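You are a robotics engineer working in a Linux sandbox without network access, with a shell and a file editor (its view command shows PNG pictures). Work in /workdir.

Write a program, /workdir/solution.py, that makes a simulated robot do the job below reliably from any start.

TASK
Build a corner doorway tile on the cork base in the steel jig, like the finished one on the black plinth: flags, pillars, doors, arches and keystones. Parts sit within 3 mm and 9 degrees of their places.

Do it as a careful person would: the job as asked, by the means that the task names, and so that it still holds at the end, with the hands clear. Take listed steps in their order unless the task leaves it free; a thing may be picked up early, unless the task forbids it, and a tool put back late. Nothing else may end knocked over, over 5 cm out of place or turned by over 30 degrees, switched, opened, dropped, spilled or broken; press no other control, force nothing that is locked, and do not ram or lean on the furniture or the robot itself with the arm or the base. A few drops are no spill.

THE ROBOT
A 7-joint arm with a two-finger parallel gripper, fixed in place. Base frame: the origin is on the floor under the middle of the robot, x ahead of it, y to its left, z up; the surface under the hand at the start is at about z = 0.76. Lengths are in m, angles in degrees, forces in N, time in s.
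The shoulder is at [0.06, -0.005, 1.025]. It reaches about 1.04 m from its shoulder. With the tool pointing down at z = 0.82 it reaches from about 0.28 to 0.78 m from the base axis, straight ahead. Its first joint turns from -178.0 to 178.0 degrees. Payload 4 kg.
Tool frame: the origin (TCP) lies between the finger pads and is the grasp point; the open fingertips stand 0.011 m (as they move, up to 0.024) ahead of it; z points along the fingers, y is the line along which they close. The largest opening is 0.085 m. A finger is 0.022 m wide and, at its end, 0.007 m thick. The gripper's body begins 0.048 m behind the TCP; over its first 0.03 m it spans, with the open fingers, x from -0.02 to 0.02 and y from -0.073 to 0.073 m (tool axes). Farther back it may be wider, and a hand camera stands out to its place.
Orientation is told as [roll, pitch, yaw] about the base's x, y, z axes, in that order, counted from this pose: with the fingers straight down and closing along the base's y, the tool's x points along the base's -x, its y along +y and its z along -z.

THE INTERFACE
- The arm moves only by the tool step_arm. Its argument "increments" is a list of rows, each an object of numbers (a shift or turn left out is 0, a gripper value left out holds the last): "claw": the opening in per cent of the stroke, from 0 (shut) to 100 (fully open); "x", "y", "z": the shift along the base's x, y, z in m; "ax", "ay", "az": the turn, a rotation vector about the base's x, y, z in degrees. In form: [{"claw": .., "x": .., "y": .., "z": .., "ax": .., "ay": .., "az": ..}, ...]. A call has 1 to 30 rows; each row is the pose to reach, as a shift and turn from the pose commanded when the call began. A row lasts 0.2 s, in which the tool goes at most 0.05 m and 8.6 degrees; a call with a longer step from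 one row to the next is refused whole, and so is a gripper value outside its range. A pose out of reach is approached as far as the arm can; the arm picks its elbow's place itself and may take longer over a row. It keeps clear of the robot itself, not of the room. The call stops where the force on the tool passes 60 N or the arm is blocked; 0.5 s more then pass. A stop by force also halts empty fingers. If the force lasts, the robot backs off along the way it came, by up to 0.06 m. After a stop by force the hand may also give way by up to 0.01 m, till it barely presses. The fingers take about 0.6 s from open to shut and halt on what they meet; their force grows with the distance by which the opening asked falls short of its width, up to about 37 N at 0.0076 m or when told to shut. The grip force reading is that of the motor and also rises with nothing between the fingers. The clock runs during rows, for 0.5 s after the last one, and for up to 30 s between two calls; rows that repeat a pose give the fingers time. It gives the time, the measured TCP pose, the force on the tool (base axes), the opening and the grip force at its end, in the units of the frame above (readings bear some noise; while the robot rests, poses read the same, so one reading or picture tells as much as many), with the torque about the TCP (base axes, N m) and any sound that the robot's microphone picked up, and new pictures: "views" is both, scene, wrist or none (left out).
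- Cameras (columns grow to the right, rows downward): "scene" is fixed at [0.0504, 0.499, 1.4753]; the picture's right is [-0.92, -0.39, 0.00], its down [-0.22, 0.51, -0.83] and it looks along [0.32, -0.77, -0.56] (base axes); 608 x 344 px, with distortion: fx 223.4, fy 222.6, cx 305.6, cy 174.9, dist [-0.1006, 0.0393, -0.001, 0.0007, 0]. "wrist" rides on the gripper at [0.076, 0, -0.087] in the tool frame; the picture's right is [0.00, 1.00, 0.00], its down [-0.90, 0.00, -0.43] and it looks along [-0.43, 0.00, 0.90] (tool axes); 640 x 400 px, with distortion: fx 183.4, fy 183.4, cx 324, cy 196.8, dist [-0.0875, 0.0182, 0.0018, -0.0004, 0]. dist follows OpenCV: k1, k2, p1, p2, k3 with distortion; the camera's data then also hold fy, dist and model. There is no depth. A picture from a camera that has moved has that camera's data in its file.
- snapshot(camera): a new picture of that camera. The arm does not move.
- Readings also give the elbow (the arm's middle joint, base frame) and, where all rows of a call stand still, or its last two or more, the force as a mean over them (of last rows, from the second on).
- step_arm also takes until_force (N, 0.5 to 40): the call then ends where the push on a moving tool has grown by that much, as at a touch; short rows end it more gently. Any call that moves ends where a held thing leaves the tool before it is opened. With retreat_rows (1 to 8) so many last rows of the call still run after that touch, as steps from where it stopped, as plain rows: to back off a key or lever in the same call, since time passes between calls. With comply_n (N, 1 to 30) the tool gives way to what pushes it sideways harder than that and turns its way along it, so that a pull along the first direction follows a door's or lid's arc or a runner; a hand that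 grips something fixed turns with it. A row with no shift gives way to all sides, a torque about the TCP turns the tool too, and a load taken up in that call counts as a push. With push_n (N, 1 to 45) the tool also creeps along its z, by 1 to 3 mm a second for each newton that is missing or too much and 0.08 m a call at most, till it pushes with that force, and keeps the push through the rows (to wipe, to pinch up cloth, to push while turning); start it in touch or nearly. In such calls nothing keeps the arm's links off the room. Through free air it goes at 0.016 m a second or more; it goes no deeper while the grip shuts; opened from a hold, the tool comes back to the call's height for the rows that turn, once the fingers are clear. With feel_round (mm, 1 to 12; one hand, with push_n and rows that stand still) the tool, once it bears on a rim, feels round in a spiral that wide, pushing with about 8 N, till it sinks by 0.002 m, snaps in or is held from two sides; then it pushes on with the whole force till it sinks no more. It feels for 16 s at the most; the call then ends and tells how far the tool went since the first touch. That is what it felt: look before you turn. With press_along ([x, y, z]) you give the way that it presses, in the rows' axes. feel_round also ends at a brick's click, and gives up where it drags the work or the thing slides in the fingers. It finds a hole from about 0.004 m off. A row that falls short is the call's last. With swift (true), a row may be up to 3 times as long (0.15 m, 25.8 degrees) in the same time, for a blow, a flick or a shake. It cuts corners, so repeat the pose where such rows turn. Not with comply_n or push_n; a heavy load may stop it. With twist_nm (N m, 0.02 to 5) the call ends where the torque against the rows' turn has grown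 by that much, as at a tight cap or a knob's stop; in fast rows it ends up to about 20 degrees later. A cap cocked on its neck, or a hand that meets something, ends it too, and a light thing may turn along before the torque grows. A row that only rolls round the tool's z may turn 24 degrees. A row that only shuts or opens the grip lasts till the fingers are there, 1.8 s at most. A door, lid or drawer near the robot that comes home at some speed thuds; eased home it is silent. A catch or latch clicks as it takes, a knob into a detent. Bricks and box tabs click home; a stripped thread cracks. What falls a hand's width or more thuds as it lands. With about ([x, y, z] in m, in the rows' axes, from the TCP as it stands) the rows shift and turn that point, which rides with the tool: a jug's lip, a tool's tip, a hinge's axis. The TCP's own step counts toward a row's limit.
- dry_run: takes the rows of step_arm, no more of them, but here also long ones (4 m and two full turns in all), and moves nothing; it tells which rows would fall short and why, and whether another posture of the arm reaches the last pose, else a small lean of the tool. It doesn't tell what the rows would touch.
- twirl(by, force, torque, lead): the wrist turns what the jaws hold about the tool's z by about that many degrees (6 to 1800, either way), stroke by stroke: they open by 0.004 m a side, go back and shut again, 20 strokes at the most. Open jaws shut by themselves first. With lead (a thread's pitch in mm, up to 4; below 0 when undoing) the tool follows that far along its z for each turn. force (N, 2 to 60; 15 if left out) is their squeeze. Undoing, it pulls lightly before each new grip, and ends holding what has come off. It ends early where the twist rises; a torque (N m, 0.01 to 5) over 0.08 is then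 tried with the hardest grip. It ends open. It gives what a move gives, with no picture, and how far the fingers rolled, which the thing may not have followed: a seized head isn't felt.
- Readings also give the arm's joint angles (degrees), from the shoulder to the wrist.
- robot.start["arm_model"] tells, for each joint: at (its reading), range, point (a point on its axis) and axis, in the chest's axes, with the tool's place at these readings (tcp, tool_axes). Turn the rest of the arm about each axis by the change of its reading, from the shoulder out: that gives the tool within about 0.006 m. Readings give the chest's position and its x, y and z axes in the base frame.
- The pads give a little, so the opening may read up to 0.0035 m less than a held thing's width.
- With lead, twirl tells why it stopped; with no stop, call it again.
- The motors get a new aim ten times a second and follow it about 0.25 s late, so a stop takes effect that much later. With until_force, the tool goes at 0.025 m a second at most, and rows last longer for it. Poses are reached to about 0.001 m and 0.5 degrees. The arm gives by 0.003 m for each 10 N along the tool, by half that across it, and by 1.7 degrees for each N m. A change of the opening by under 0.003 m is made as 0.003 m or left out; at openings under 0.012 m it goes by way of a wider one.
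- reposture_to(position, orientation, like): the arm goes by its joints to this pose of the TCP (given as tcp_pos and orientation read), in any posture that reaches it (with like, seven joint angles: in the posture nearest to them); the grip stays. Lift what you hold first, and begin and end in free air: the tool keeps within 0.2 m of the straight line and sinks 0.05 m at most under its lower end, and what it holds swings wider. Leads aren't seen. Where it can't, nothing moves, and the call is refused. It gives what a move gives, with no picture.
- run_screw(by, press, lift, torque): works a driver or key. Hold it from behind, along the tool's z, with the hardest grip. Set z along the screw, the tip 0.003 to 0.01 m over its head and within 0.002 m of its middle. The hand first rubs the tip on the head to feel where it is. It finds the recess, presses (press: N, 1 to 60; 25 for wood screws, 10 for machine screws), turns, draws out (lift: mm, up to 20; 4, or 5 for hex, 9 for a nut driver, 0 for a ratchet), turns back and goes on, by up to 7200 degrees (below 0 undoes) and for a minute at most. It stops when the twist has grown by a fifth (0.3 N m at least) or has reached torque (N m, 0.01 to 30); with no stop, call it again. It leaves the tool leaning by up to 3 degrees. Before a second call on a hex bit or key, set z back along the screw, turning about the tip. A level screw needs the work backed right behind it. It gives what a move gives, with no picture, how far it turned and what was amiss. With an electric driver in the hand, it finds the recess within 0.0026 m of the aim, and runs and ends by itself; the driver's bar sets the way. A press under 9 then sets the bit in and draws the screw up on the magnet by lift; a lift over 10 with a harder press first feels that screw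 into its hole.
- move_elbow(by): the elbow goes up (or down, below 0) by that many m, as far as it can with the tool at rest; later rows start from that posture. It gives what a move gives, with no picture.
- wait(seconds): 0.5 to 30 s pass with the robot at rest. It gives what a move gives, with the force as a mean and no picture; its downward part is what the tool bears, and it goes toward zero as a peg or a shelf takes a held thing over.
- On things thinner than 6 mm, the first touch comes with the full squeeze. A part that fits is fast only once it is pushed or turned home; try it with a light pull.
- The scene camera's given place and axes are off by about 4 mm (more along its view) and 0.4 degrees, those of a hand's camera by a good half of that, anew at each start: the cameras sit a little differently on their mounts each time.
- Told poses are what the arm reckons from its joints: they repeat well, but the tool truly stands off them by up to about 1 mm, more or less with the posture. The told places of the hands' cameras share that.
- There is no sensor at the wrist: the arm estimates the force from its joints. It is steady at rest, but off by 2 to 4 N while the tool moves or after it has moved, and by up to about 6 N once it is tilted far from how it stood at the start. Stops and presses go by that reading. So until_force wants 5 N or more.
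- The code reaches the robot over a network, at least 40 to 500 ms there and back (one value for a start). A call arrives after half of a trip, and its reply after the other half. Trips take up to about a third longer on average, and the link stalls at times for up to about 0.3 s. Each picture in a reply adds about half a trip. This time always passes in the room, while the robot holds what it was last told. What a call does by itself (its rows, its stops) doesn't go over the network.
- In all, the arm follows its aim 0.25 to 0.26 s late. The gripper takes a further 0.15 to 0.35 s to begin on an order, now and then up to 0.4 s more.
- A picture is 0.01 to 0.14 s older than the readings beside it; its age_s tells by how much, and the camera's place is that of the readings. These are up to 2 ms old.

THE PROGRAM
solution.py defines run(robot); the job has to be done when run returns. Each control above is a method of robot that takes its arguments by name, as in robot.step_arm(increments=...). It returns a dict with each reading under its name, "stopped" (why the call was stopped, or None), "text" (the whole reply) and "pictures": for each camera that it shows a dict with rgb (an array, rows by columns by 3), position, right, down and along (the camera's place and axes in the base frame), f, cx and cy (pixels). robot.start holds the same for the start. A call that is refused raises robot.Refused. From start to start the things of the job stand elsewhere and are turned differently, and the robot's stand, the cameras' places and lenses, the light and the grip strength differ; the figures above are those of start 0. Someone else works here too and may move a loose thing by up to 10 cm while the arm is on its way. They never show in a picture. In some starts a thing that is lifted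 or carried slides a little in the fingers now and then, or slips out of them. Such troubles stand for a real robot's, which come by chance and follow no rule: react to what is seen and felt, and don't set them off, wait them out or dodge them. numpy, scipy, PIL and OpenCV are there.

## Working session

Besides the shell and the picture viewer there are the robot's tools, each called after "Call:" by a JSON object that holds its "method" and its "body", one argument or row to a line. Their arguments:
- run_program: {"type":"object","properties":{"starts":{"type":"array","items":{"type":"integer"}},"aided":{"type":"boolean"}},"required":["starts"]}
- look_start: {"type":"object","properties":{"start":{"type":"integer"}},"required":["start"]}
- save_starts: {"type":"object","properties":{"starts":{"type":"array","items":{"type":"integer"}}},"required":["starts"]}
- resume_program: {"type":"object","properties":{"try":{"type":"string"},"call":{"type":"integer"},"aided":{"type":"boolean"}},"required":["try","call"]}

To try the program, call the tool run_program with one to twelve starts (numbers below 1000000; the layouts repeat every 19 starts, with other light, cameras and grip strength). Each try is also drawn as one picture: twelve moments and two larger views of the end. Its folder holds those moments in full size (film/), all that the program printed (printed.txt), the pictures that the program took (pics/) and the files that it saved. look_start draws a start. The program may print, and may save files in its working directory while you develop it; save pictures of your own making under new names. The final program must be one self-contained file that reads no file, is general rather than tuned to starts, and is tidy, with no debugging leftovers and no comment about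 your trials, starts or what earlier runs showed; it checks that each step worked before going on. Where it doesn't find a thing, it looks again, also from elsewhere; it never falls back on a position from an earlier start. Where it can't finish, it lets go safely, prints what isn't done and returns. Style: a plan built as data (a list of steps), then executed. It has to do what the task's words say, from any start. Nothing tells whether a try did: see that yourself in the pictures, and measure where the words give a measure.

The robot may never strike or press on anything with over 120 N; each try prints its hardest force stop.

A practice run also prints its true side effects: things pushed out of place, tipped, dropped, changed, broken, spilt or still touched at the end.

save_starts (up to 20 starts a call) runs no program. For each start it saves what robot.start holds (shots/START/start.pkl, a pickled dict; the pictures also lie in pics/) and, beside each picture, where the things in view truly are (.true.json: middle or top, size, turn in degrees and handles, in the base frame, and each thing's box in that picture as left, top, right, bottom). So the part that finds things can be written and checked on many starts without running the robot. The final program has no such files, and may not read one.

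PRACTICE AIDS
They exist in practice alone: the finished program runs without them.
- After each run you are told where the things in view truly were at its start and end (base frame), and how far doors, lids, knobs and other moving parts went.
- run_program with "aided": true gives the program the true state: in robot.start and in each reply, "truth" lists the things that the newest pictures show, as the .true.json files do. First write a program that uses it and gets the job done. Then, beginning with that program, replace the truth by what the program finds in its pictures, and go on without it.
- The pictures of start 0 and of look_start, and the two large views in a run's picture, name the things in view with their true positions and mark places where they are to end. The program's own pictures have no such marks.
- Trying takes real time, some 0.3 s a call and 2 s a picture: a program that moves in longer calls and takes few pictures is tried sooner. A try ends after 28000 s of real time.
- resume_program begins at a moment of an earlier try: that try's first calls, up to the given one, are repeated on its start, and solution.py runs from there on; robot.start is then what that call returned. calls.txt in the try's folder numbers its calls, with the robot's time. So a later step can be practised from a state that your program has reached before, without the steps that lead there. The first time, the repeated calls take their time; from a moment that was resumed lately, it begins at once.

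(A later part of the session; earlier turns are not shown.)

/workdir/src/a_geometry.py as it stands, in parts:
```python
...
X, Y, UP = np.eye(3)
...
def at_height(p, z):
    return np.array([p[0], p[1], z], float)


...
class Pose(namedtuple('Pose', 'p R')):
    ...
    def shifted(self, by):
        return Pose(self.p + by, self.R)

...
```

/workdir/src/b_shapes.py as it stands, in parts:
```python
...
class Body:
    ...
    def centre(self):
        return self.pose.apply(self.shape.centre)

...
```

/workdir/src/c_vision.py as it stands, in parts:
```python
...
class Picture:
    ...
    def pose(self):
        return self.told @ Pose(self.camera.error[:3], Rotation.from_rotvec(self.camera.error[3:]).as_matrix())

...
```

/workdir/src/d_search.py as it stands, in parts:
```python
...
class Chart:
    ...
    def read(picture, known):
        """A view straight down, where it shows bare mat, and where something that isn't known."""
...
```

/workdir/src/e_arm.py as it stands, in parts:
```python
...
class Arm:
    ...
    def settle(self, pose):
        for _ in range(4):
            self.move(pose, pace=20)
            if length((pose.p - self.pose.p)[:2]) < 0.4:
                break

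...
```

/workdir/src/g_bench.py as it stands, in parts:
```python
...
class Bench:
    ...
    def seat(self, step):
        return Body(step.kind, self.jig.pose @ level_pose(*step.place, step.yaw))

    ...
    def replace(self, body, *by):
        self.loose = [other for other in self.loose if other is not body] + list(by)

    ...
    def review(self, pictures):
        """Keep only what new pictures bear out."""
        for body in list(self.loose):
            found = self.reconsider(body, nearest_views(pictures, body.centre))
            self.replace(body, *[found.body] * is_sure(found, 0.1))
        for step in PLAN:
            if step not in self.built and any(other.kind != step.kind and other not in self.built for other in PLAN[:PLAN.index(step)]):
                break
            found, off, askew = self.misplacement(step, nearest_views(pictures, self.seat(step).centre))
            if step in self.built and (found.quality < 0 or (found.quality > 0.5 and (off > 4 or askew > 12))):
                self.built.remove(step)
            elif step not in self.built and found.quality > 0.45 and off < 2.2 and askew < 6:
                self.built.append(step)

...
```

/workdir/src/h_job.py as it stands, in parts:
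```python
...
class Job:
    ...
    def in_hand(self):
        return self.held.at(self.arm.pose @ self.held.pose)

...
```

```bash
cd /workdir; cat src/h_job.py; head -c 1200 src/y_patterns.py; tail -15 src/y_patterns.py
```

```text
# ---------------------------------------------------------------- doing the job

# (turn of the hand, TCP offset along and across, TCP height above the table) for the views of the jig
CALIBRATION_VIEWS = [(45, -10, 0, 140), (135, -10, 0, 140), (90, -76, 60, 190), (-90, -76, 60, 190),
                     (-135, -10, 0, 140), (-45, -10, 0, 140), (0, -76, 0, 140)]
# (camera's place in the jig's frame, TCP height above the table) for the views of the bench
SURVEY_VIEWS = ([(x, -100, 165) for x in range(-270, 381, 130)] + [(x, 90, 165) for x in range(380, -271, -130)]
                + [(-190, 0, 260), (60, 0, 260), (310, 0, 260)])


class Job:
    def __init__(self, robot):
        self.arm, self.bench, self.frame = Arm(robot), None, None
        self.held = self.grasp = None
        self.failed = []

    # ---- looking

    def locate_jig(self):
        arm, first = self.arm, heading(self.arm.pose.p - SHOULDER)
        for swing in (0, -40, 40, -80, 80):
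            bearing = np.clip(first + swing, -160, 160)
            arm.reposture(Pose(at_height(SHOULDER + rz(bearing) @ X * 450, TABLE + 290), facing(bearing)))
            found = find_jig(arm.look())
            if found.quality > 0.3:
                arm.move(arm.over(found.body.centre, heading(found.body.centre - SHOULDER), TABLE + 220))
                picture = arm.look()
                found = find_jig(picture)
                if found.quality > 0.5:
                    return found.body, picture
        raise Stuck('the jig is not in sight')

    def measure_jig(self):
        """Find the jig, calibrate the camera on it, and tell by the pegs which way it faces."""
        jig, picture = self.locate_jig()
        pictures, bearing = [picture], heading(jig.centre - SHOULDER)
        for roll, along, across, height in CALIBRATION_VIEWS:
            pose = Pose(at_height(jig.centre + rz(bearing + roll) @ [along, across, 0], TABLE + height), facing(bearing + roll))
            self.arm.move(within_reach(pose))
            pictures.append(self.arm.look())
        jig = calibrate(self.arm.camera, jig, pictures)
        turned = [jig.at(jig.pose @ level_pose(0, 0, 0, yaw)) for yaw in (0, 90, 180, 270)]
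        jig = max((refine(body, pictures, [], ON_TABLE, (), 1.0) for body in turned), key=merit).body
        return calibrate(self.arm.camera, jig, pictures), pictures

    def look_from(self, point, bearing, distance, height):
        eye, wrist = point + distance * rz(bearing) @ X, posture(self.arm.pose)[6]
        poses = [Pose(at_height(eye - facing(yaw) @ self.arm.camera.mount.p, height), facing(yaw)) for yaw in bearing + np.arange(-90, 91, 45)]
        self.glide(within_reach(min(poses, key=lambda pose: min(strain(pose), 5 + abs(posture(pose)[6]) / 50) + abs(posture(pose)[6] - wrist) / 200)), 85)
        return self.arm.look()

    def look_round(self, point):
        outward = heading(point - SHOULDER)
        return [self.look_from(point, outward + bearing, 65, point[2] + 80) for bearing in (-135, -45, 45, 135)]

    def rise_to_overview(self):
        pose = self.arm.over(self.frame.p, heading(self.frame.R[:, 1]), TABLE + 220)
        self.glide(pose, 85)
        if abs(self.arm.joints[2]) > 20:
            self.arm.reposture(self.arm.pose)

    def survey(self):
        """Look the whole bench over, and find every part that is not yet in its place."""
        near, pictures = self.arm.pose.p, []
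        if self.bench is None:
            jig, pictures = self.measure_jig()
            self.bench, self.frame = Bench(jig), jig.pose
        bench = self.bench
        self.rise_to_overview()
        for x, y, height in SURVEY_VIEWS:
            self.arm.move(self.arm.over(self.frame.apply(np.array([x, y, 0])), heading(self.frame.R[:, 1]), TABLE + height))
            pictures.append(self.arm.look())
        if bench.chart is None:
            bench.chart = Chart(self.frame.p, pictures)
        else:
            self.relocate_jig(pictures)
            bench.review(pictures)
        for searches in (bench.likely_searches, bench.crowded_searches):
            bench.chart.carve(pictures, bench.bodies(), afresh=True)
            if not bench.missing():
                return
            blobs = sorted(bench.chart.blobs(), key=lambda blob: length((blob.centre - near)[:2]))
            doubts = bench.hunt(searches(blobs), pictures)
        for body in doubts[:4]:
            if body.kind in bench.missing():
                close = self.look_round(body.centre)
                guesses = resting(body.kind, body.centre, body.shape.rests)
                bench.hunt([(guesses, shifts_within(16, 2), ON_TABLE)], close)
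        bench.chart.carve(pictures, bench.bodies(), afresh=True)

    def relocate_jig(self, pictures):
        bench = self.bench
        bench.jig = lying('jig', bench.jig.pose.R, bench.jig.centre)
        try:
            bench.refit_jig(nearest_views(pictures, bench.jig.centre), freedom=ON_TABLE)
        except Surprise:
            bench.jig, _ = self.measure_jig()

    # ---- moving

    def glide(self, goal, opening):
        """Take the empty hand to a pose, or as low over it as is safe."""
        start = self.arm.pose
        if self.bench.chart is None:
            return self.arm.move(goal, opening=opening)
        terrain = Terrain(self.bench.chart, self.bench.bodies(), 6)
        points = np.vstack([hand_points(round(width)) for width in (opening, self.arm.opening)])
        way = terrain.passage(start, goal, np.array([start.p, goal.p]), points, 12)
        if length(way[0].p - start.p) > 1:
            self.arm.move(way[0], pace=20)
        self.arm.move(*way[3:-1:3], way[-1], opening=opening)

    def carry(self, goal, margin=12):
        """Bring what is held over a pose of the tool, low over the table and round what stands on it."""
        start, terrain = self.arm.pose, Terrain(self.bench.chart, self.bench.bodies(), 4)
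        points = np.vstack([hand_points(round(self.grasp.width)), self.held.pose.apply(self.held.shape.skin[::5])])
        radius = max(np.linalg.norm((self.held.corners @ pose.R.T)[:, :2], axis=1).max() for pose in (start, goal)) + 8
        level = Pose(at_height(goal.p, min(goal.p[2], start.p[2])), goal.R)
        for track in (terrain.route(start.p, goal.p, radius), np.array([start.p, goal.p])):
            way = terrain.passage(Pose(at_height(start.p, level.p[2]), start.R), level, track, points, margin)
            if strain(*way) < math.inf:
                break
        self.arm.move(*way[:-1:3], way[-1], pace=20)
        self.check_grip()

    # ---- handling parts

    def check_grip(self):
        if abs(self.arm.opening - self.grasp.width) > 3.2:
            raise Surprise(f'the {self.held.kind} is not in the fingers as it should be')

    def take(self, part, grasp):
        arm, bench = self.arm, self.bench
        tool = part.pose @ grasp.tool
        inward = way_in(tool)
        above = part.corners[:, 2].max() + 12 - tool.apply(hand_points(round(grasp.opening)))[:, 2].min()
        ready = tool.shifted(above / inward[2] * inward)
        overhead = ready.shifted((part.centre - (ready @ arm.camera.mount).p) * FLAT + 25 * UP)
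        pictures = []
        for pose in (overhead if strain(overhead) < math.inf else ready.shifted(40 * UP), ready):
            self.glide(pose, grasp.opening)
            pictures.append(arm.look())
        found = bench.reconsider(part, pictures)
        if not is_sure(found, 0.15):
            raise Surprise(f'the {part.kind} is not where it was')
        bench.replace(part, found.body)
        if found.body.kind != part.kind or length(found.body.centre - part.centre) > 4 or length(turn_between(part.pose.R, found.body.pose.R)) > 8:
            return False
        part, tool = found.body, found.body.pose @ grasp.tool
        self.failed.append(tool)
        arm.settle(tool.shifted((above - 6) / inward[2] * inward))
        if arm.move(tool, pace=5, guard=7):
            if length(arm.pose.p - tool.p) > 2.5:
                raise Surprise(f'the fingers met something at the {part.kind}')
            arm.rise(0.7)
        arm.grip(0)
        hold = arm.pose.inverse() @ part.pose
        R = aligning(hold.R @ grasp.tool.R[:, 1], Y) @ hold.R
        self.grasp, self.held = grasp, part.at(Pose(hold.apply(part.shape.centre) * [1, 0, 1] - R @ part.shape.centre, R))
        try:
            self.check_grip()
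        except Surprise:
            self.release()
            raise
        self.failed.pop()
        bench.replace(part)
        return True

    def in_hand(self):
        return self.held.at(self.arm.pose @ self.held.pose)

    def measure_hold(self, picture):
        """See how the part sits between the pads, where it can slide and pivot."""
        self.check_grip()
        part, (x, y, z), others = self.in_hand(), self.arm.pose.R.T, self.bench.bodies()
        freedom = np.array([np.r_[x, 0, 0, 0], np.r_[z, 0, 0, 0], np.r_[0, 0, 0, y]]).T
        found = refine(part, [picture], others, freedom, (2, 1.5, 1, 0.5, 0, 0, 0), 0.5)
        if not is_sure(found, 0.1):
            guesses = [part.at(part.pose.twisted(np.r_[0, 0, 0, angle * y], part.centre)) for angle in np.radians(range(-48, 49, 8))]
            shifts = shifts_within(18, 1.5) @ np.array([x, z, y])
            found = max(found, identify(guesses, shifts, [picture], others, freedom, 3), key=merit)
        if not is_sure(found, 0.35):
            raise Surprise(f'the {part.kind} has shifted in the fingers')
        self.held = part.at(self.arm.pose.inverse() @ found.body.pose)

    def release(self):
        arm, part = self.arm, self.in_hand()
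        arm.grip(min(self.grasp.opening, max(self.grasp.width, arm.opening) + 8))
        self.held = None
        depth = part.corners[:, 2].max() - arm.pose.apply(hand_points(round(arm.opening)))[:, 2].min()
        arm.move(arm.pose.shifted(-way_in(arm.pose) * (max(depth, 0) + 12)), pace=10)

    def insert(self, step):
        """Lower the held part onto its seat, feeling it in where it catches."""
        arm, bench = self.arm, self.bench
        self.carry(bench.seat(step).pose @ self.held.pose.inverse())
        for spiral in (1.5, 2.0, 3.0, None):
            picture = arm.look()
            bench.refit_jig([picture], [self.in_hand()])
            self.measure_hold(picture)
            part, seat = self.in_hand(), bench.seat(step)
            goal, off = seat.pose @ self.held.pose.inverse(), part.centre - seat.centre
            if off[2] < step.drop + 0.7 and length(off[:2]) < 2.2 and part.tilt < 7:
                return self.release()
            if spiral is None or angle_between(goal.R[:, 2], -UP) > 12 or length(goal.p - (seat.pose @ self.grasp.tool).p) > 9:
                break
            if spiral > 1.5:
                arm.rise(5)
            arm.settle(Pose(at_height(goal.p, arm.pose.p[2] + goal.p[2] - arm.pose.p[2] + self.in_hand().centre[2] - seat.centre[2]), goal.R))
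            arm.move(arm.pose.shifted((goal.p[2] - 2.5 - arm.pose.p[2]) * UP), pace=5, guard=6)
            self.check_grip()
            if arm.pose.p[2] - goal.p[2] > step.drop:
                arm.feel_in(spiral)
        raise Surprise(f'the {step.name} does not go in as it is held')

    def free_spot(self, held, grasp, up, near, terrain, step=None):
        """Where to put a held part down with a side up, so that there is room to take it again."""
        chart, bench = self.bench.chart, self.bench
        room, edge = (chart.CELL * ndimage.distance_transform_edt(mask)[::8, ::8] for mask in (terrain.heights <= TABLE, chart.table))
        places = chart.places(*np.indices(chart.table.shape)[:, ::8, ::8])
        out, way = (np.linalg.norm((places - point)[..., :2], axis=-1) for point in (SHOULDER, near))
        way = way + np.linalg.norm((places - bench.jig.centre)[..., :2], axis=-1)
        cost = way / 10 + np.maximum(0, 75 - room) + np.maximum(0, 100 - edge) + np.maximum(0, np.abs(out - 520) - 90)
        cost[(room < held.shape.radius + 8) | (edge < 50)] = np.inf
        for index in np.argsort(cost, axis=None)[:min(60, np.isfinite(cost).sum())]:
            parts = resting(held.kind, places.reshape(-1, 3)[index], [up], 30)
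            tools = [part.pose @ held.pose.inverse() for part in parts]
            costs = [strain(tool, tool.shifted(60 * UP)) + abs(posture(tool)[6]) / 400 for tool in tools]
            for k in np.argsort(costs)[:np.isfinite(costs).sum()]:
                if terrain.admits(tools[k].shifted(2 * UP), grasp) and (
                        step is None or up[2] < 1 or seating_grasp(parts[k], step, bench.seat(step), bench.jig.centre, terrain, 7, [])):
                    return parts[k]
        return None

    def set_down(self, target, blind=False):
        arm = self.arm
        self.carry(target.pose @ self.held.pose.inverse(), 40 if blind else 12)
        if not blind:
            self.measure_hold(arm.look())
        goal = target.pose @ self.held.pose.inverse()
        arm.move(Pose(at_height(goal.p, max(arm.pose.p[2], goal.p[2] + 8)), goal.R), pace=20)
        arm.move(goal.shifted(-(15 if blind else 2.5) * UP), pace=5, guard=5)
        self.check_grip()
        self.release()
        self.bench.loose.append(target)

    def let_go(self):
        """Free the hand; what it still holds goes down on a clear spot."""
        if self.held is not None and self.arm.opening > 2.5:
            self.grasp = self.grasp._replace(width=self.arm.opening)
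            part, terrain = self.in_hand(), Terrain(self.bench.chart, self.bench.bodies(), 4)
            for up in sorted(part.shape.rests, key=lambda up: -up @ part.pose.R[2])[:3]:
                target = self.free_spot(self.held, self.grasp, up, part.centre, terrain)
                if target is not None:
                    return self.set_down(target, blind=True)
            self.arm.move(self.arm.pose.shifted((TABLE - part.corners[:, 2].min()) * UP), pace=5, guard=5)
            self.release()
        self.held = None
        self.arm.rise(max(1, TABLE + 130 - self.arm.pose.p[2]))

    def choose(self, step):
        """A part for a step, its grasp, and where it has to be put down first if it can't go straight in."""
        bench, seat = self.bench, self.bench.seat(step)
        parts = sorted((body for body in bench.loose if body.kind == step.kind), key=lambda body: length(body.centre - bench.jig.centre))
        if not parts:
            raise Surprise(f'no {step.kind} is in sight')
        for part, (slack, margin, leeway) in itertools.product(parts, ((7, 4, 12), (4, 2, 24), (2.5, 0, 36))):
            terrain = Terrain(bench.chart, bench.bodies(but=part), margin, leeway)
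            direct = part.tilt < 4 and seating_grasp(part, step, seat, bench.jig.centre, terrain, slack, self.failed)
            if direct:
                return part, *direct, None
            ground, tries = Terrain(bench.chart, bench.bodies(but=part), 4), 0
            for grasp, up in turning_grasps(part, slack):
                tool = part.pose @ grasp.tool
                if strain(tool, tool.shifted(60 * UP)) < 2 and is_new(tool, self.failed) and terrain.admits(tool, grasp):
                    target = self.free_spot(part.at(grasp.tool.inverse()), grasp, up, part.centre, ground, step)
                    if target is not None:
                        return part, part, grasp, target
                    tries += 1
                    if tries == 10:
                        break
        raise Stuck(f'the {step.kind} lies where the fingers cannot take it')

    def confirm(self, step):
        """See that the part sits in its place, and that nothing else has moved."""
        bench, seat = self.bench, self.bench.seat(step)
        bench.built.append(step)
        views = [self.look_from(seat.centre, heading(bench.jig.pose.R[:, 0]) + bearing, 70, seat.centre[2] + 70) for bearing in (-90, 0)]
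        bench.refit_jig(views)
        found, off, askew = bench.misplacement(step, views)
        if found.quality < 0.2 or off > 2.6 or askew > 8:
            bench.built.remove(step)
            raise Surprise(f'the {step.name} does not sit right')
        self.rise_to_overview()
        picture = self.arm.look()
        if not all(bench.is_seen(body, picture) for body in bench.loose):
            raise Surprise('a loose part has moved')

    def attempt(self, step):
        known, part, grasp, target = self.choose(step)
        self.bench.replace(known, part)
        if not self.take(part, grasp):
            return
        if target is not None:
            return self.set_down(target)
        self.insert(step)
        self.confirm(step)

    def left_to_do(self):
        return [step for step in PLAN if self.bench is None or step not in self.bench.built]

    def build(self):
        attempts, unsure = Counter(), True
        while self.left_to_do():
            step = self.left_to_do()[0]
            attempts[step] += 1
            if attempts[step] > 16:
                raise Stuck(f'the {step.name} failed again and again')
            try:
                if unsure:
                    self.let_go()
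                    self.survey()
                    unsure = False
                else:
                    self.attempt(step)
            except (Surprise, self.arm.robot.Refused) as what:
                print(f'{step.name}: {what}')
                unsure = True


def run(robot):
    job = Job(robot)
    try:
        job.build()
    except Stuck as why:
        print(f'Stopped: {why}.')
    for _ in range(3):
        try:
            job.let_go()
            break
        except (Surprise, robot.Refused) as what:
            print(f'Letting go: {what}')
    undone = [step.name for step in job.left_to_do()]
    print('Not done: ' + ', '.join(undone) if undone else 'The tile is built.')


# ---------------------------------------------------------------- the look of the parts
# The stones, joints and planks of each part: one palette index for each point of its skin, packed.

PATTERNED = ('plain flag', 'holed flag', 'pillar', 'jamb', 'door', 'arch')
PALETTE = np.float32([
    (0.37, 0.05), (0.54, 0.07), (0.71, 0.09), (0.87, 0.10), (0.93, 0.32), (1.04, 0.12), (1.22, 0.15), (1.39, 0.18),
    (1.45, 0.47), (1.55, 0.20), (1.72, 0.23), (1.90, 0.26), (2.09, 0.26), (2.45, 0.38), (0.29, 0.28), (0.44, 0.40),
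    (0.48, 0.27), (0.54, 0.42), (0.62, 0.22), (0.69, 0.37), (0.74, 0.51), (1.12, 0.84), (1.41, 1.14), (1.81, 1.42)])
PATTERNS = """
LRx4!F+o`-Q(4pG;PL<(I^Y0*|No$1FCArl_ocY|=DqKqeFFNAy}tSP*In(bqv9V`#q6fEX*=1{yYBk0Pg?6K-+k{R&ii|L-qq>r*4=H_m3uMX);+s-vF=^Y
-M2K=d$VVyIWKHIt=F}Cp8MVBt2=MI8B<r4*~6pfUan_(>%j5e_3gFneSPjdXr95_r*EG7pGiU1!%TpLK$;{CJqZyJQfyOtqYXTgLTMEbP|yi9kc1Mc?5X~x
G6+&cDd?JPG}S<pNRbH`hE)AidkVq!U|lqb+vcBpA(oRkYa4cTX*8Q=>=Kv^1ra5g;x5i*i7sZ)P_~|7$FT<%3=oJW{5e?b9M5&)@KJY`9%Rh`SOWHpOprJv
G}?X(XC@6&LUfZD|2j27NOCA+yo2?_w%Us;K;z0YE%V=OH^tz;(@g-pYR11DJAJ#Ro%q2p?!c$LhB)gn47N<apMxi<*O2onb(gc4j`BopyORHm%#$Q3b!Jiv
38onREP#Gt!>V$XWyx`B8`p}n`>~}Y<7?F=^S>QWzlOPR$F_}h<L5he@APas&D;}5RVag$}<LgngB>cE+WzP02ydBsE5T;;>G%+SBr_WO6k&tW0*l6#Jnzm_Rr!`-j+))S^~uCTp&Ml!`BjV<{1ge2Zrw9AL%ILoa77|8_<R9-BD?6one8l{F@
%q>~-?Zgx(vK_CjxZ6qb=9oQFilU3eG=4hXLZX17U?Fd$<Dhjc1cW~RSXK@+8+ytxai3pqjQ2>AFGmf+YS|Tg^9nNp6G&e?rd#=@-&SnX71b6J7SO$?HM1Xy
*3S+anuwWVz)%=IQ{Oa9-6m%}9&?!rCnc*fg&LE1G80nv7wD=gXraOi1IY|hmO@koBmsxq)SaRy@ABz3jqeB)Q55s0UTTH{q@JwYX0?vtR5|z0Xa5&+ML1B9
)8ydt
"""


def paint_parts():
    colours = PALETTE[np.frombuffer(bz2.decompress(base64.b85decode(''.join(PATTERNS.split()))), np.uint8)]
    ends = np.cumsum([len(SHAPES[kind].skin) for kind in PATTERNED])
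    for kind, own in zip(PATTERNED, np.split(colours, ends)):
        SHAPES[kind].paint(own)


paint_parts()
```

```bash
cd /workdir; cat dev/harness.py dev/fake.py dev/lib.py dev/build.sh dev/collect.py dev/learn.py dev/pack.py; ls runs | tail -40
```

```text
# ======== dev harness
import pickle, time, traceback, os
cv2.setNumThreads(1)
np.set_printoptions(precision=1, suppress=True, linewidth=200)
KIND={'holed floor flag':'holed flag','plain floor flag':'plain flag','corner pillar':'pillar','door jamb':'jamb','plank door':'door','stone arch':'arch','ochre keystone':'keystone','steel tile jig':'jig','slotted parts holder':'holder'}
LOG=[]; EV=[]; ST={'t':0,'n':0,'truth':None}; DIAG=[]
def say(*a): DIAG.append(f"[{ST['n']} {ST['t']:.0f}s] "+' '.join(map(str,a)))
_print=print
def print(*a): say('##',*a); _print(f"[{ST['n']}]",*[str(x)[:110] for x in a])
class Spy:
    def __init__(s,r): s.r=r; s.start=r.start; s.Refused=r.Refused; LOG.append(('start',{},r.start))
    def __getattr__(s,name):
        def call(**kw):
            r=getattr(s.r,name)(**kw); ST['n']+=1; ST['t']=r.get('time_s',ST['t']); LOG.append((name,kw,r))
            if r.get('truth'): ST['truth']=r['truth']
            if r.get('sound'): say('sound',r['sound'])
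            return r
        return call
def state(job):
    b=job.bench
    return dict(jig=tuple(b.jig.pose),loose=[(x.kind,tuple(x.pose)) for x in b.loose],built=[PLAN.index(s) for s in b.built],
                held=job.held and (job.held.kind,tuple(job.held.pose)),cam=(job.arm.camera.error,job.arm.camera.blur),n=ST['n']) if b else None
def vs_truth(body):
    c=[t for t in ST['truth'] or [] if KIND.get(t['name'])==body.kind]
    if not c: return ''
    t=min(c,key=lambda t:length(np.array(t['centre'])*1000-body.centre))
    return f"truth d {np.array(t['centre'])*1000-body.centre} yaw {wrap(t['yaw']-heading(body.pose.R[:,0])):.1f} tilt {t['tilt']}"
def wrapm(cls,name,after):
    f=getattr(cls,name)
    def g(self,*a,**k):
        t0=time.process_time(); r=f(self,*a,**k); after(self,r,time.process_time()-t0,*a,**k); return r
    setattr(cls,name,g)
LAST={}
_fit=fit
def fit(*a):
    LAST['fit']=r=_fit(*a); return r
def jf(job,body): return job.bench.jig.pose.inverse().apply(body.centre).round()
JOB=[]
def a_survey(job,r,dt):
    say('survey',f'{dt:.0f}s cpu','missing',job.bench.missing(),'built',len(job.bench.built),'cam',job.arm.camera.error*[1,1,1,57,57,57],f'{job.arm.camera.blur:.2f}',[(b.kind[:3],*map(int,jf(job,b)),round(b.tilt)) for b in job.bench.loose]); EV.append(('survey',state(job)))
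wrapm(Job,'survey',a_survey)
wrapm(Job,'choose',lambda job,r,dt,step: say('==',step.name,f'{dt:.1f}s','at',jf(job,r[1]),f'r {length((r[1].centre-SHOULDER)[:2]):.0f}','up',r[1].pose.R[2],'slack',r[2].slack,'direct' if r[3] is None else f"turn: close {r[2].tool.R[:,1]} slants {angle_between((r[1].pose@r[2].tool).R[:,2],-UP):.0f} {angle_between((r[3].pose@r[2].tool).R[:,2],-UP):.0f} -> up {r[3].pose.R[2]} at {jf(job,r[3])}"))
wrapm(Bench,'reconsider',lambda b,r,dt,body,views: len(views)==2 and (say('  examine',f'q {r.quality:.2f} moved',r.body.centre-body.centre,f'{length(turn_between(body.pose.R,r.body.pose.R)):.1f}',vs_truth(r.body)),EV.append(('examine',state(JOB[0]),(r.body.kind,tuple(r.body.pose))))))
wrapm(Job,'take',lambda job,r,dt,part,grasp: r and say('  took',f'w {job.arm.opening:.1f}','hold-nominal',job.held.centre-grasp.tool.inverse().apply(part.shape.centre)))
_rj=Bench.refit_jig
def refit_jig(b,*a,**k):
    j=b.jig
    try: _rj(b,*a,**k)
    finally: say('  jig',f"q {LAST['fit'].quality:.2f}",b.jig.pose.p-j.pose.p,f'{turn_between(j.pose.R,b.jig.pose.R)[2]:.1f} z {b.jig.pose.p[2]-TABLE:.1f}')
Bench.refit_jig=refit_jig
_mh=Job.measure_hold
def measure_hold(job,p):
    h=job.held; st=state(job); LAST['sure']=None
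    try: _mh(job,p)
    finally:
        step=job.left_to_do()[0]
        say('  hold',f"q {LAST['sure']}",(job.held.centre-h.centre)[[0,2]],f'{turn_between(h.pose.R,job.held.pose.R)[1]:.1f}','to seat',job.in_hand().centre-job.bench.seat(step).centre,vs_truth(job.in_hand())); EV.append(('hold',st,state(job)))
Job.measure_hold=measure_hold
_is=is_sure
def is_sure(found,discount=0.0):
    LAST['sure']=round(float(found.quality),2); return _is(found,discount)
_fi=Arm.feel_in
def feel_in(arm,w):
    p,t=arm.pose.p,ST['t']; job=JOB[0]; d=job.in_hand().centre-job.bench.seat(job.left_to_do()[0]).centre; _fi(arm,w); say('  FEEL',w,'from',d,'went',arm.pose.R.T@(arm.pose.p-p),f"{ST['t']-t:.0f}s")
Arm.feel_in=feel_in
wrapm(Bench,'misplacement',lambda b,r,dt,step,views: (say('  sits',step.name,f'q {r[0].quality:.2f}',b.jig.pose.R.T@(r[0].body.centre-b.seat(step).centre),f'{r[2]:.1f}',vs_truth(b.seat(step)) if len(views)==2 else ''),EV.append(('sits',state(JOB[0]),PLAN.index(step),len(views)))))
_id=identify
def identify(guesses,*a,**k):
    r=_id(guesses,*a,**k)
    if len(guesses)>16 and r.quality>.25: say('    id',r.body.kind,f'q {r.quality:.2f} g {r.gain:.0f}',jf(JOB[0],r.body),r.body.pose.R[2])
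    return r
_init=Job.__init__
def init(job,robot): JOB[:]=[job]; _init(job,robot)
Job.__init__=init
_run=run
def run(robot):
    t0=time.time()
    try: _run(Spy(robot))
    except Exception: _print(traceback.format_exc()[-1500:]); say(traceback.format_exc())
    finally:
        _print(f"calls {ST['n']} sim {ST['t']:.0f}s real {time.time()-t0:.0f}s cpu {time.process_time():.0f}s feels {sum('FEEL' in d for d in DIAG)}")
        if not os.environ.get('REPLAY'):
            pickle.dump((LOG,EV),open('log.pkl','wb')); open('diag.txt','w').write('\n'.join(DIAG)+'\n')
"""A kinematic stand-in for the robot, for finding logic errors.  fake.py RUN [drop calls...]"""
import sys,os,glob,pickle
os.environ['REPLAY']='1'
for f in sorted(glob.glob('/workdir/src/*.py'))+['/workdir/dev/harness.py']: exec(compile(open(f).read(),f,'exec'))
_a=np.radians(25.5)
MOUNT=Pose(np.array([76.,0,-87]),np.column_stack([[0,1,0],[-np.cos(_a),0,-np.sin(_a)],[-np.sin(_a),0,np.cos(_a)]]))
K=np.array([[183.4,0,324],[0,183.4,196.8],[0,0,1]]); DIST=[-0.0875,0.0182,0.0018,-0.0004,0]
uv=np.stack(np.meshgrid(np.arange(640),np.arange(400)),-1).reshape(-1,1,2).astype(np.float32)
RAYS=cv2.undistortPointsIter(uv,K,np.array(DIST),None,None,(3,50,1e-6)).reshape(400,640,2)
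class Fake:
    class Refused(Exception): pass
    def __init__(s,log,drops,seed=0):
        T={(t['name'],tuple(t['centre'])):t for l in log for t in l['truth']}.values(); s.B=[]; s.drops=drops; s.rng=np.random.default_rng(seed)
        for t in T:
            k=KIND.get(t['name'])
            if k is None:
                if 'size' not in t: continue
                a,b,c=np.array(t['size'])*500; k=t['name']; PIECES['holder'],old=[box((-a,a),(-b,b),(0,2*c),(1.6,.6))],PIECES['holder']; SHAPES[k]=Shape('holder'); PIECES['holder']=old
            s.B.append(Body(k,level_pose(t['centre'][0]*1000,t['centre'][1]*1000,t['foot_top_z'][0]*1000,t['yaw'])))
        s.jig=[b for b in s.B if b.kind=='jig'][0]; s.held=None; s.w=85; s.t=0; s.grips=0
        az=heading(s.jig.centre-SHOULDER)+25; s.pose=Pose(at_height(SHOULDER+rz(az)@X*420,1060),facing(az+100)); s.start=s.reply(pic=True)
    def reply(s,stopped=None,pic=False):
        r=dict(stopped=stopped,time_s=s.t,tcp_pos=(s.pose.p/1000).tolist(),orientation=Rotation.from_matrix(s.pose.R@DOWN).as_euler('xyz',degrees=True).tolist(),grip_width=s.w/1000); r['joint angles']=posture(s.pose).tolist()
        if pic:
            eye=s.pose@MOUNT; c=Crop.__new__(Crop); c.frame=eye; c.focal=200; c.half=480; c.slopes=np.arange(-480,481,dtype=np.float32)/200
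            c.rays=np.stack(np.broadcast_arrays(c.slopes,c.slopes[:,None],np.float32(1)),-1); size=(961,961)
            B=[b for b in s.B+([s.held.at(s.pose@s.held.pose)] if s.held else []) if eye.inverse().apply(b.corners)[:,2].min()>5]
            d=c.rays@eye.R.T; g=s.jig.pose.inverse().apply(eye.p+d*((TABLE-eye.p[2])/np.minimum(d[...,2:],-1e-3)))
            col=np.where(((g[...,1]>-200)&(g[...,1]<380)&(g[...,0]>-480))[...,None],np.float32(MAT),np.float32((1.1,.5)))
            im=c.draw(Layer(np.zeros(size,np.float32),col,np.zeros(size,int)),B).colour
            im=cv2.remap(blur(im,.7),np.float32(RAYS*200+480),None,cv2.INTER_LINEAR)
            rgb=np.dstack([im[...,0]+im[...,1]/2,im[...,0],im[...,0]-im[...,1]/2])*[70,76,88]+s.rng.normal(0,1.5,(400,640,3))
            r['pictures']={'wrist':dict(rgb=np.clip(rgb,0,255).astype(np.uint8),position=eye.p/1000,right=eye.R[:,0],down=eye.R[:,1],along=eye.R[:,2],f=183.4,fy=183.4,cx=324,cy=196.8,dist=DIST)}
        return r
    def snapshot(s,camera): return s.reply(pic=True)
    def reposture_to(s,position,orientation,like):
        s.pose=Pose(np.array(position)*1000,Rotation.from_euler('xyz',orientation,degrees=True).as_matrix()@DOWN); return s.reply()
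    def floor(s,b):
        for st in PLAN:
            seat=s.jig.pose@level_pose(*st.place,st.yaw)
            if st.kind==b.kind and length((seat.p-b.pose.p)[:2])<3 and abs(seat.p[2]-b.pose.p[2])<10: return seat.p[2]
        return TABLE
    def step_arm(s,increments,until_force=None,**kw):
        assert 1<=len(increments)<=30; p0=s.pose
        for r in increments:
            new=Pose(p0.p+[r.get(k,0)*1000 for k in 'xyz'],turn([r.get(k,0) for k in('ax','ay','az')])@p0.R); s.t+=.2
            assert length(new.p-s.pose.p)<=50 and length(turn_between(s.pose.R,new.R))<=8.6
            q=posture(new)
            if not(3<q[3]<145 and abs(q[5])<117 and abs(q[6])<175): say('LIMIT',q)
            down=new.p[2]<s.pose.p[2]; s.pose=new
            pts=s.pose.apply(hand_points(round(s.w)))
            if s.held: pts=np.vstack([pts,(s.pose@s.held.pose).apply(s.held.shape.skin[::9])])
            for b in s.B:
                m=pts[np.linalg.norm(pts-b.centre,axis=1)<b.shape.radius]
                if len(m) and not until_force and b.shape.outside_by(b.pose.inverse().apply(m)).min()<-1 and b.kind!='jig' and not (s.held and b.kind=='holder'): say('HIT',b.kind,s.pose.p)
            if s.held:
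                b=s.held.at(s.pose@s.held.pose); gap=b.corners[:,2].min()-s.floor(b)
                if gap<0 and down: s.pose=s.pose.shifted(-gap*UP); return s.reply('the force on the tool changed')
                if s.grips in s.drops and gap>11:
                    s.drops.remove(s.grips); s.held=None; s.w=0
                    for _ in range(200):
                        n=lying(b.kind,rz(s.rng.uniform(0,360))@aligning(b.shape.rests[s.rng.integers(1,len(b.shape.rests))],UP),b.centre+s.rng.normal(0,40,3))
                        if all(o.shape.outside_by(o.pose.inverse().apply(n.pose.apply(n.shape.skin[::9]))).min()>2 for o in s.B) and s.jig.pose.inverse().apply(n.centre)[1]>-170: break
                    s.B.append(n); say('DROPPED',n.kind,s.jig.pose.inverse().apply(n.centre),n.pose.R[2]); return s.reply('the held thing left the tool')
            if 'claw' in r:
                w=r['claw']*.85
                if s.held and w>s.w+1:
                    b=s.held.at(s.pose@s.held.pose); up=max(b.shape.rests,key=lambda u:u@b.pose.R[2]); n=lying(b.kind,aligning(b.pose.R@up,UP)@b.pose.R,b.centre)
                    s.B.append(n.at(n.pose.shifted((s.floor(b)-TABLE)*UP))); s.held=None
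                elif not s.held and w<s.w:
                    for b in s.B:
                        if b.shape.rests[1:]:
                            h=s.pose.inverse()@b.pose; k=h.apply(b.shape.skin); k=k[(abs(k[:,0])<11)&(k[:,2]<tip_ahead(np.ptp(k[:,1])/2))&(k[:,2]>-20)]
                            if len(k) and np.abs(k[:,1]).max()<s.w/2+.5 and np.ptp(k[:,1])>w:
                                w=np.ptp(k[:,1]); s.held=b.at(h.shifted(-Y*(k[:,1].max()+k[:,1].min())/2)); s.B.remove(b); s.grips+=1; break
                s.w=w
        return s.reply()
if __name__=='__main__':
    log=pickle.load(open(glob.glob(f'/workdir/runs/01[12]_start{sys.argv[1]}/log.pkl')[-1],'rb'))
    run(Fake(log,[int(x) for x in sys.argv[2:]],int(sys.argv[1]))); open(f'/tmp/fake{sys.argv[1]}.txt','w').write('\n'.join(DIAG)+'\n')
import glob, pickle, time, os, sys
for f in sorted(glob.glob('/workdir/src/[a-d]_*.py')): exec(compile(open(f).read(), f, 'exec'))
cv2.setNumThreads(1)
np.set_printoptions(precision=2, suppress=True, linewidth=200)
KIND={'holed floor flag':'holed flag','plain floor flag':'plain flag','corner pillar':'pillar','door jamb':'jamb','plank door':'door','stone arch':'arch','ochre keystone':'keystone','steel tile jig':'jig','slotted parts holder':'holder'}
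DOWN = np.diag([-1.0, 1.0, -1.0])
def tool_of(r): return Pose(1000*np.array(r['tcp_pos']), Rotation.from_euler('xyz', r['orientation'], degrees=True).as_matrix() @ DOWN)
_a=np.radians(25.5)
MOUNT=Pose(np.array([76.,0,-87]),np.column_stack([[0,1,0],[-np.cos(_a),0,-np.sin(_a)],[-np.sin(_a),0,np.cos(_a)]]))
def body_of(t): return Body(KIND[t['name']], level_pose(t['centre'][0]*1000,t['centre'][1]*1000,t['foot_top_z'][0]*1000,t['yaw']))
def load(run):
    log=pickle.load(open(f'/workdir/runs/{run}/log.pkl','rb')); cam=Camera(MOUNT)
    for l in log: l['P']=Picture(l['pic'],cam,l['last']['grip_width']*1000)
    return log,cam
def show(crop,bodies,scale=3):
    layer=crop.draw(crop.behind,bodies); e=crop.expected(layer); r=crop.misfit(e); s=features(crop.seen)
    def col(f):
        y=np.exp(f[...,0]*.09)-.25; w=f[...,1]*.025; w=w/np.maximum(.1,1-2.5*np.abs(w))*(y+.25)-.14*y
        return np.clip(np.dstack([y-w*.6,y+w*.1,y+w*.5])*95,0,255).astype(np.uint8)
    rr=np.clip(128+np.dstack([r[...,0]-r[...,1],r[...,0],r[...,0]+r[...,1]])*22,0,255).astype(np.uint8)
    return cv2.resize(np.hstack([col(s)*crop.valid[...,None],col(e),rr]),None,fx=scale,fy=scale,interpolation=cv2.INTER_NEAREST)
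def tile(ims,cols,out='/tmp/a.png'):
    h=max(i.shape[0] for i in ims);w=max(i.shape[1] for i in ims)
    ims=[cv2.copyMakeBorder(i,0,h-i.shape[0],0,w-i.shape[1],0) for i in ims]
    while len(ims)%cols: ims.append(ims[0]*0)
    cv2.imwrite(out,np.vstack([np.hstack(ims[k:k+cols]) for k in range(0,len(ims),cols)]))
RUNS=['011_start100','011_start102','011_start105']+[f'012_start{k}' for k in (101,106,107,112,114,115)]

def load_tex():
    for k in ('plain flag','holed flag','pillar','jamb','arch','door'):
        skin,col,w=pickle.load(open(f'/workdir/data/tex_{k}.pkl','rb')); SHAPES[k].paint(col[cKDTree(skin).query(SHAPES[k].skin)[1]])
def truths(log): return [body_of(t) for t in {(t['name'],tuple(t['centre'])):t for l in log for t in l['truth'] if t['name'] in KIND}.values()]
#!/bin/bash
# build.sh [extra dev files...]
cd /workdir; cat src/*.py "$@" > solution.py; python3 -c "import ast;ast.parse(open('solution.py').read())"; wc solution.py
exec(open('/workdir/dev/lib.py').read())
OBS=[]
for run in RUNS:
    log,cam=load(run)
    T={(t['name'],tuple(t['centre'])):t for l in log for t in l['truth'] if t['name'] in KIND}
    B=[body_of(t) for t in T.values()]; j0=[b for b in B if b.kind=='jig'][0]
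    jig=calibrate(cam,j0,[l['P'] for l in log if l['tag'].startswith('calib')])
    B=[b.at(b.pose.shifted(jig.pose.p-j0.pose.p)) for b in B]
    for k,b in enumerate(B):
        if b.kind=='jig': continue
        for l in log:
            p=l['P']; d=length(p.pose.p-b.centre)
            mine='thing' in l and length(np.array(l['thing']['centre'])*1000-b.centre)<8
            if (mine or d<(262 if b.kind!='holder' else 275)) and p.shows(b.corners)>.8 and angle_between(p.pose.p-b.centre,UP)<62:
                c=Crop(p,b.centre,b.shape.radius+9,.6,[o for o in B if o is not b])
                OBS.append(dict(run=run,k=k,kind=b.kind,crop=c,truth=b.pose,pose=b.pose,tag=l['tag'] if mine else 'other',d=d,blur=cam.blur,tool=p.tool))
    print(run,len(OBS),flush=True)
for o in OBS: o['crop'].behind=Layer(o['crop'].behind.near,o['crop'].behind.colour,o['crop'].behind.side.astype(np.int16))
for kind in {o['kind'] for o in OBS}: pickle.dump([o for o in OBS if o['kind']==kind],open(f'/workdir/data/obs_{kind}.pkl','wb'))
import collections; print(collections.Counter(o['kind'] for o in OBS))
exec(open('/workdir/dev/lib.py').read())
def initial(sh):
    beyond=sh.skin@sh.planes[:,:3].T+sh.planes[:,3]
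    k=np.argmin([beyond[:,own].max(-1) for _,own in sh.pieces],axis=0)
    return sh.colours[[sh.pieces[i][1].start for i in k]].copy()
def update(kind,OBS,col,smooth=0.0):
    sh=SHAPES[kind]; tree=cKDTree(sh.skin); n=len(sh.skin); acc=np.zeros((5,n))
    for o in OBS:
        if o.get('q',1)<o.get('qmin',0): continue
        c=o['crop']; b=Body(kind,o['pose']); L=c.draw(c.behind,[b]); own=(L.near>c.behind.near)&c.valid
        if own.sum()<30: continue
        sides,w,pr=L.side.ravel(),c.valid.ravel(),12/c.step**2
        g=np.clip((np.bincount(sides,w*c.seen[...,0].ravel())+pr)/(np.bincount(sides,w*blur(L.colour[...,0],c.blur).ravel())+pr),.5,1.6)
        G=np.float32(g)[L.side]; pred=blur(L.colour*G[...,None],c.blur)
        P=c.frame.apply(c.rays[own]/L.near[own][:,None]); pts=b.pose.inverse().apply(P)
        dist,idx=tree.query(pts,k=3); k=np.exp(-dist**2/.35)+1e-9; k/=k.sum(1,keepdims=True)
        ry_=np.clip(np.log((c.seen[...,0]+.15)/(pred[...,0]+.15)),-.6,.6)[own]+.25*np.log(G[own])
        rw=np.clip(c.seen[...,1]/(c.seen[...,0]+.1)-pred[...,1]/(pred[...,0]+.1),-.5,.5)[own]
        W=1/(c.blur*c.step)**3*o.get('w',1)
        for j,v in enumerate((np.ones(len(pts)),ry_,rw)): acc[j]+=W*np.bincount(idx.ravel(),(k*v[:,None]).ravel(),n)
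    w0=np.percentile(acc[0][acc[0]>0],60)*.04
    y=col[:,0]*np.exp(acc[1]/(acc[0]+w0)); r=col[:,1]/col[:,0]+acc[2]/(acc[0]+w0)
    d,nb=tree.query(sh.skin,k=9); kk=np.exp(-d**2/1.2); kk/=kk.sum(1,keepdims=True)
    y=np.clip(np.exp((1-smooth)*np.log(y)+smooth*(np.log(y)[nb]*kk).sum(1)),.25,2.7); r=np.clip(.7*r+.3*(r[nb]*kk).sum(1),0.08,1.0)
    return np.c_[y,y*r].astype(np.float32),acc[0]/w0
def refit(kind,OBS,soft):
    for o in OBS:
        f=fit([Body(kind,o['pose'])],[o['crop']],ON_TABLE,soft); o['pose']=f.bodies[0].pose; o['q']=f.quality
    m=np.median([o['q'] for o in OBS])
    for o in OBS: o['qmin']=m-.2
def offsets(OBS):
    return np.array([np.r_[(o['truth'].inverse()@o['pose']).p[:2],turn_between(o['truth'].R,o['pose'].R)[2]] for o in OBS])
def pin(kind,OBS,apply=True):
    A=[];b=[];e=offsets(OBS)
    for o,v in zip(OBS,e):
        d=o['truth'].inverse().apply(o['crop'].frame.p)-SHAPES[kind].centre; A+=[[1,0,d[0]/d[2]],[0,1,d[1]/d[2]]]; b+=list(v[:2])
    A,b=np.array(A),np.array(b); w=np.repeat([o['tool'].R[2,2]<-.99 for o in OBS],2)*1.0; w0=w.copy()
    for _ in range(5):
        x=np.linalg.lstsq(A*w[:,None],b*w,rcond=None)[0]; w=w0/np.sqrt(1+((b-A@x)/.7)**2)
    r=(b-A@x).reshape(-1,2); yaw=np.median(e[:,2]); v=w0[::2]>0
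    if apply:
        for o,d,a in zip(OBS,r,e[:,2]): o['pose']=o['truth']@level_pose(*d,0,a-yaw)
    return 'off',x[:2],round(yaw,2),'radial',round(x[2],2),'sd',1.48*np.median(np.abs(r[v]),0),round(1.48*np.median(np.abs(e[v,2]-yaw)),2)
def faces(kind,scale=5):
    sh=SHAPES[kind]; ims=[]; pat=sh.pattern
    grid=sh.low+sh.pitch/2*np.moveaxis(np.indices(pat.shape[:3]),0,-1); ins=sh.outside_by(grid)<.3
    for ax,sg in ((2,-1),(2,1),(0,-1),(1,-1),(0,1),(1,1)):
        v,m=np.moveaxis(pat,ax,0)[::sg],np.moveaxis(ins,ax,0)[::sg]; im=np.take_along_axis(v,m.argmax(0)[None,...,None],0)[0]*m.any(0)[...,None]
        y,w=im[...,0].T[::-1],im[...,1].T[::-1]; w=w-.14*y
        ims.append(cv2.copyMakeBorder(cv2.resize(np.clip(np.dstack([y-w*.6,y+w*.1,y+w*.5])*95,0,255).astype(np.uint8),None,fx=scale/2,fy=scale/2,interpolation=cv2.INTER_CUBIC),3,3,3,3,0))
    h=max(i.shape[0] for i in ims); return np.hstack([cv2.copyMakeBorder(i,0,h-i.shape[0],0,0,0) for i in ims])
if __name__=='__main__':
  for kind in sys.argv[1:]:
    OBS=pickle.load(open(f'/workdir/data/obs_{kind}.pkl','rb')); sh=SHAPES[kind]; col=initial(sh); sh.paint(col)
    for it in range(7):
        if kind not in ('keystone','holder'): col,w=update(kind,OBS,col,.12); sh.paint(col)
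        else: w=None
        if it in (0,2,4,6):
            refit(kind,OBS,[1,.5,0] if it==0 else [0,0,0])
            print(kind,it,'q',np.percentile([o['q'] for o in OBS],[5,50,95]),*pin(kind,OBS),flush=True)
            if w is None: break
    pickle.dump((sh.skin,col,w),open(f'/workdir/data/tex_{kind}.pkl','wb')); pickle.dump([o['pose'] for o in OBS],open(f'/workdir/data/poses_{kind}.pkl','wb'))
    cv2.imwrite(f'/tmp/tex_{kind}.png',faces(kind))
"""Quantise the learned patterns and write src/b2_patterns.py."""
import glob,pickle,textwrap
for f in ['/workdir/src/a_geometry.py','/workdir/src/b_shapes.py']: exec(open(f).read())
from scipy.cluster.vq import kmeans2
K=('plain flag','holed flag','pillar','jamb','door','arch'); C=[]
for k in K:
    skin,col,w=pickle.load(open(f'/workdir/data/tex_{k}.pkl','rb')); C.append(col[cKDTree(skin).query(SHAPES[k].skin)[1]])
A=np.vstack(C); F=np.c_[np.log(A[:,0]+.25)/.09,(lambda w:w/(1+2.5*w)/.025)(A[:,1]/(A[:,0]+.25))]
cen,lab=kmeans2(F.astype(float),24,iter=40,minit='++',seed=1)
pal=np.array([A[lab==k].mean(0) for k in range(len(cen))]); order=np.lexsort((pal[:,0],pal[:,1]/pal[:,0]>.35)); pal=pal[order]; lab=np.argsort(order)[lab]
print('rms',np.sqrt(((F-cen[order][lab])**2).mean(0)))
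blob=base64.b85encode(bz2.compress(lab.astype(np.uint8).tobytes(),9)).decode(); print(len(blob))
P=textwrap.fill(', '.join(f'({a:.2f},_{b:.2f})' for a,b in pal),120,initial_indent='    ',subsequent_indent='    ').replace('_',' ')
open('/workdir/src/y_patterns.py','w').write(f'''

# ---------------------------------------------------------------- the look of the parts
# The stones, joints and planks of each part: one palette index for each point of its skin, packed.

PATTERNED = {K}
PALETTE = np.float32([
{P}])
PATTERNS = """
'''+'\n'.join(blob[i:i+120] for i in range(0,len(blob),120))+'''
"""


def paint_parts():
    colours = PALETTE[np.frombuffer(bz2.decompress(base64.b85decode(''.join(PATTERNS.split()))), np.uint8)]
    ends = np.cumsum([len(SHAPES[kind].skin) for kind in PATTERNED])
    for kind, own in zip(PATTERNED, np.split(colours, ends)):
        SHAPES[kind].paint(own)


paint_parts()
''')
002_start2
003_start12
004_start12
005_start12
006_start12
007_start0
008_start0
009_start1
009_start10
009_start3
009_start4
009_start6
009_start8
010_start0
011_start100
011_start101
011_start102
011_start103
011_start104
011_start105
012_start101
012_start106
012_start107
012_start112
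012_start114
012_start115
013_start200
013_start202
```

```bash
cd /workdir; sed -i 's/self.replace(body, \*\[found.body\] \* is_sure(found, 0.1))/self.replace(body, *([found.body] if is_sure(found, 0.1) else []))/' src/g_bench.py
python3 - <<'E'
import re
p='/workdir/src/h_job.py'; s=open(p).read()
s=s.replace("arm.settle(Pose(at_height(goal.p, arm.pose.p[2] + goal.p[2] - arm.pose.p[2] + self.in_hand().centre[2] - seat.centre[2]), goal.R))","arm.settle(goal.shifted((self.in_hand().centre - seat.centre)[2] * UP))")
open(p,'w').write(s)
E
dev/build.sh dev/harness.py; ls runs/013_start200; ls start0/pics
```

```text
 1595  8600 86242 solution.py
calls.txt
diag.txt
film
film.png
log.pkl
pics
printed.txt
solution.py
000_scene.json
000_scene.png
000_wrist.json
000_wrist.png
```

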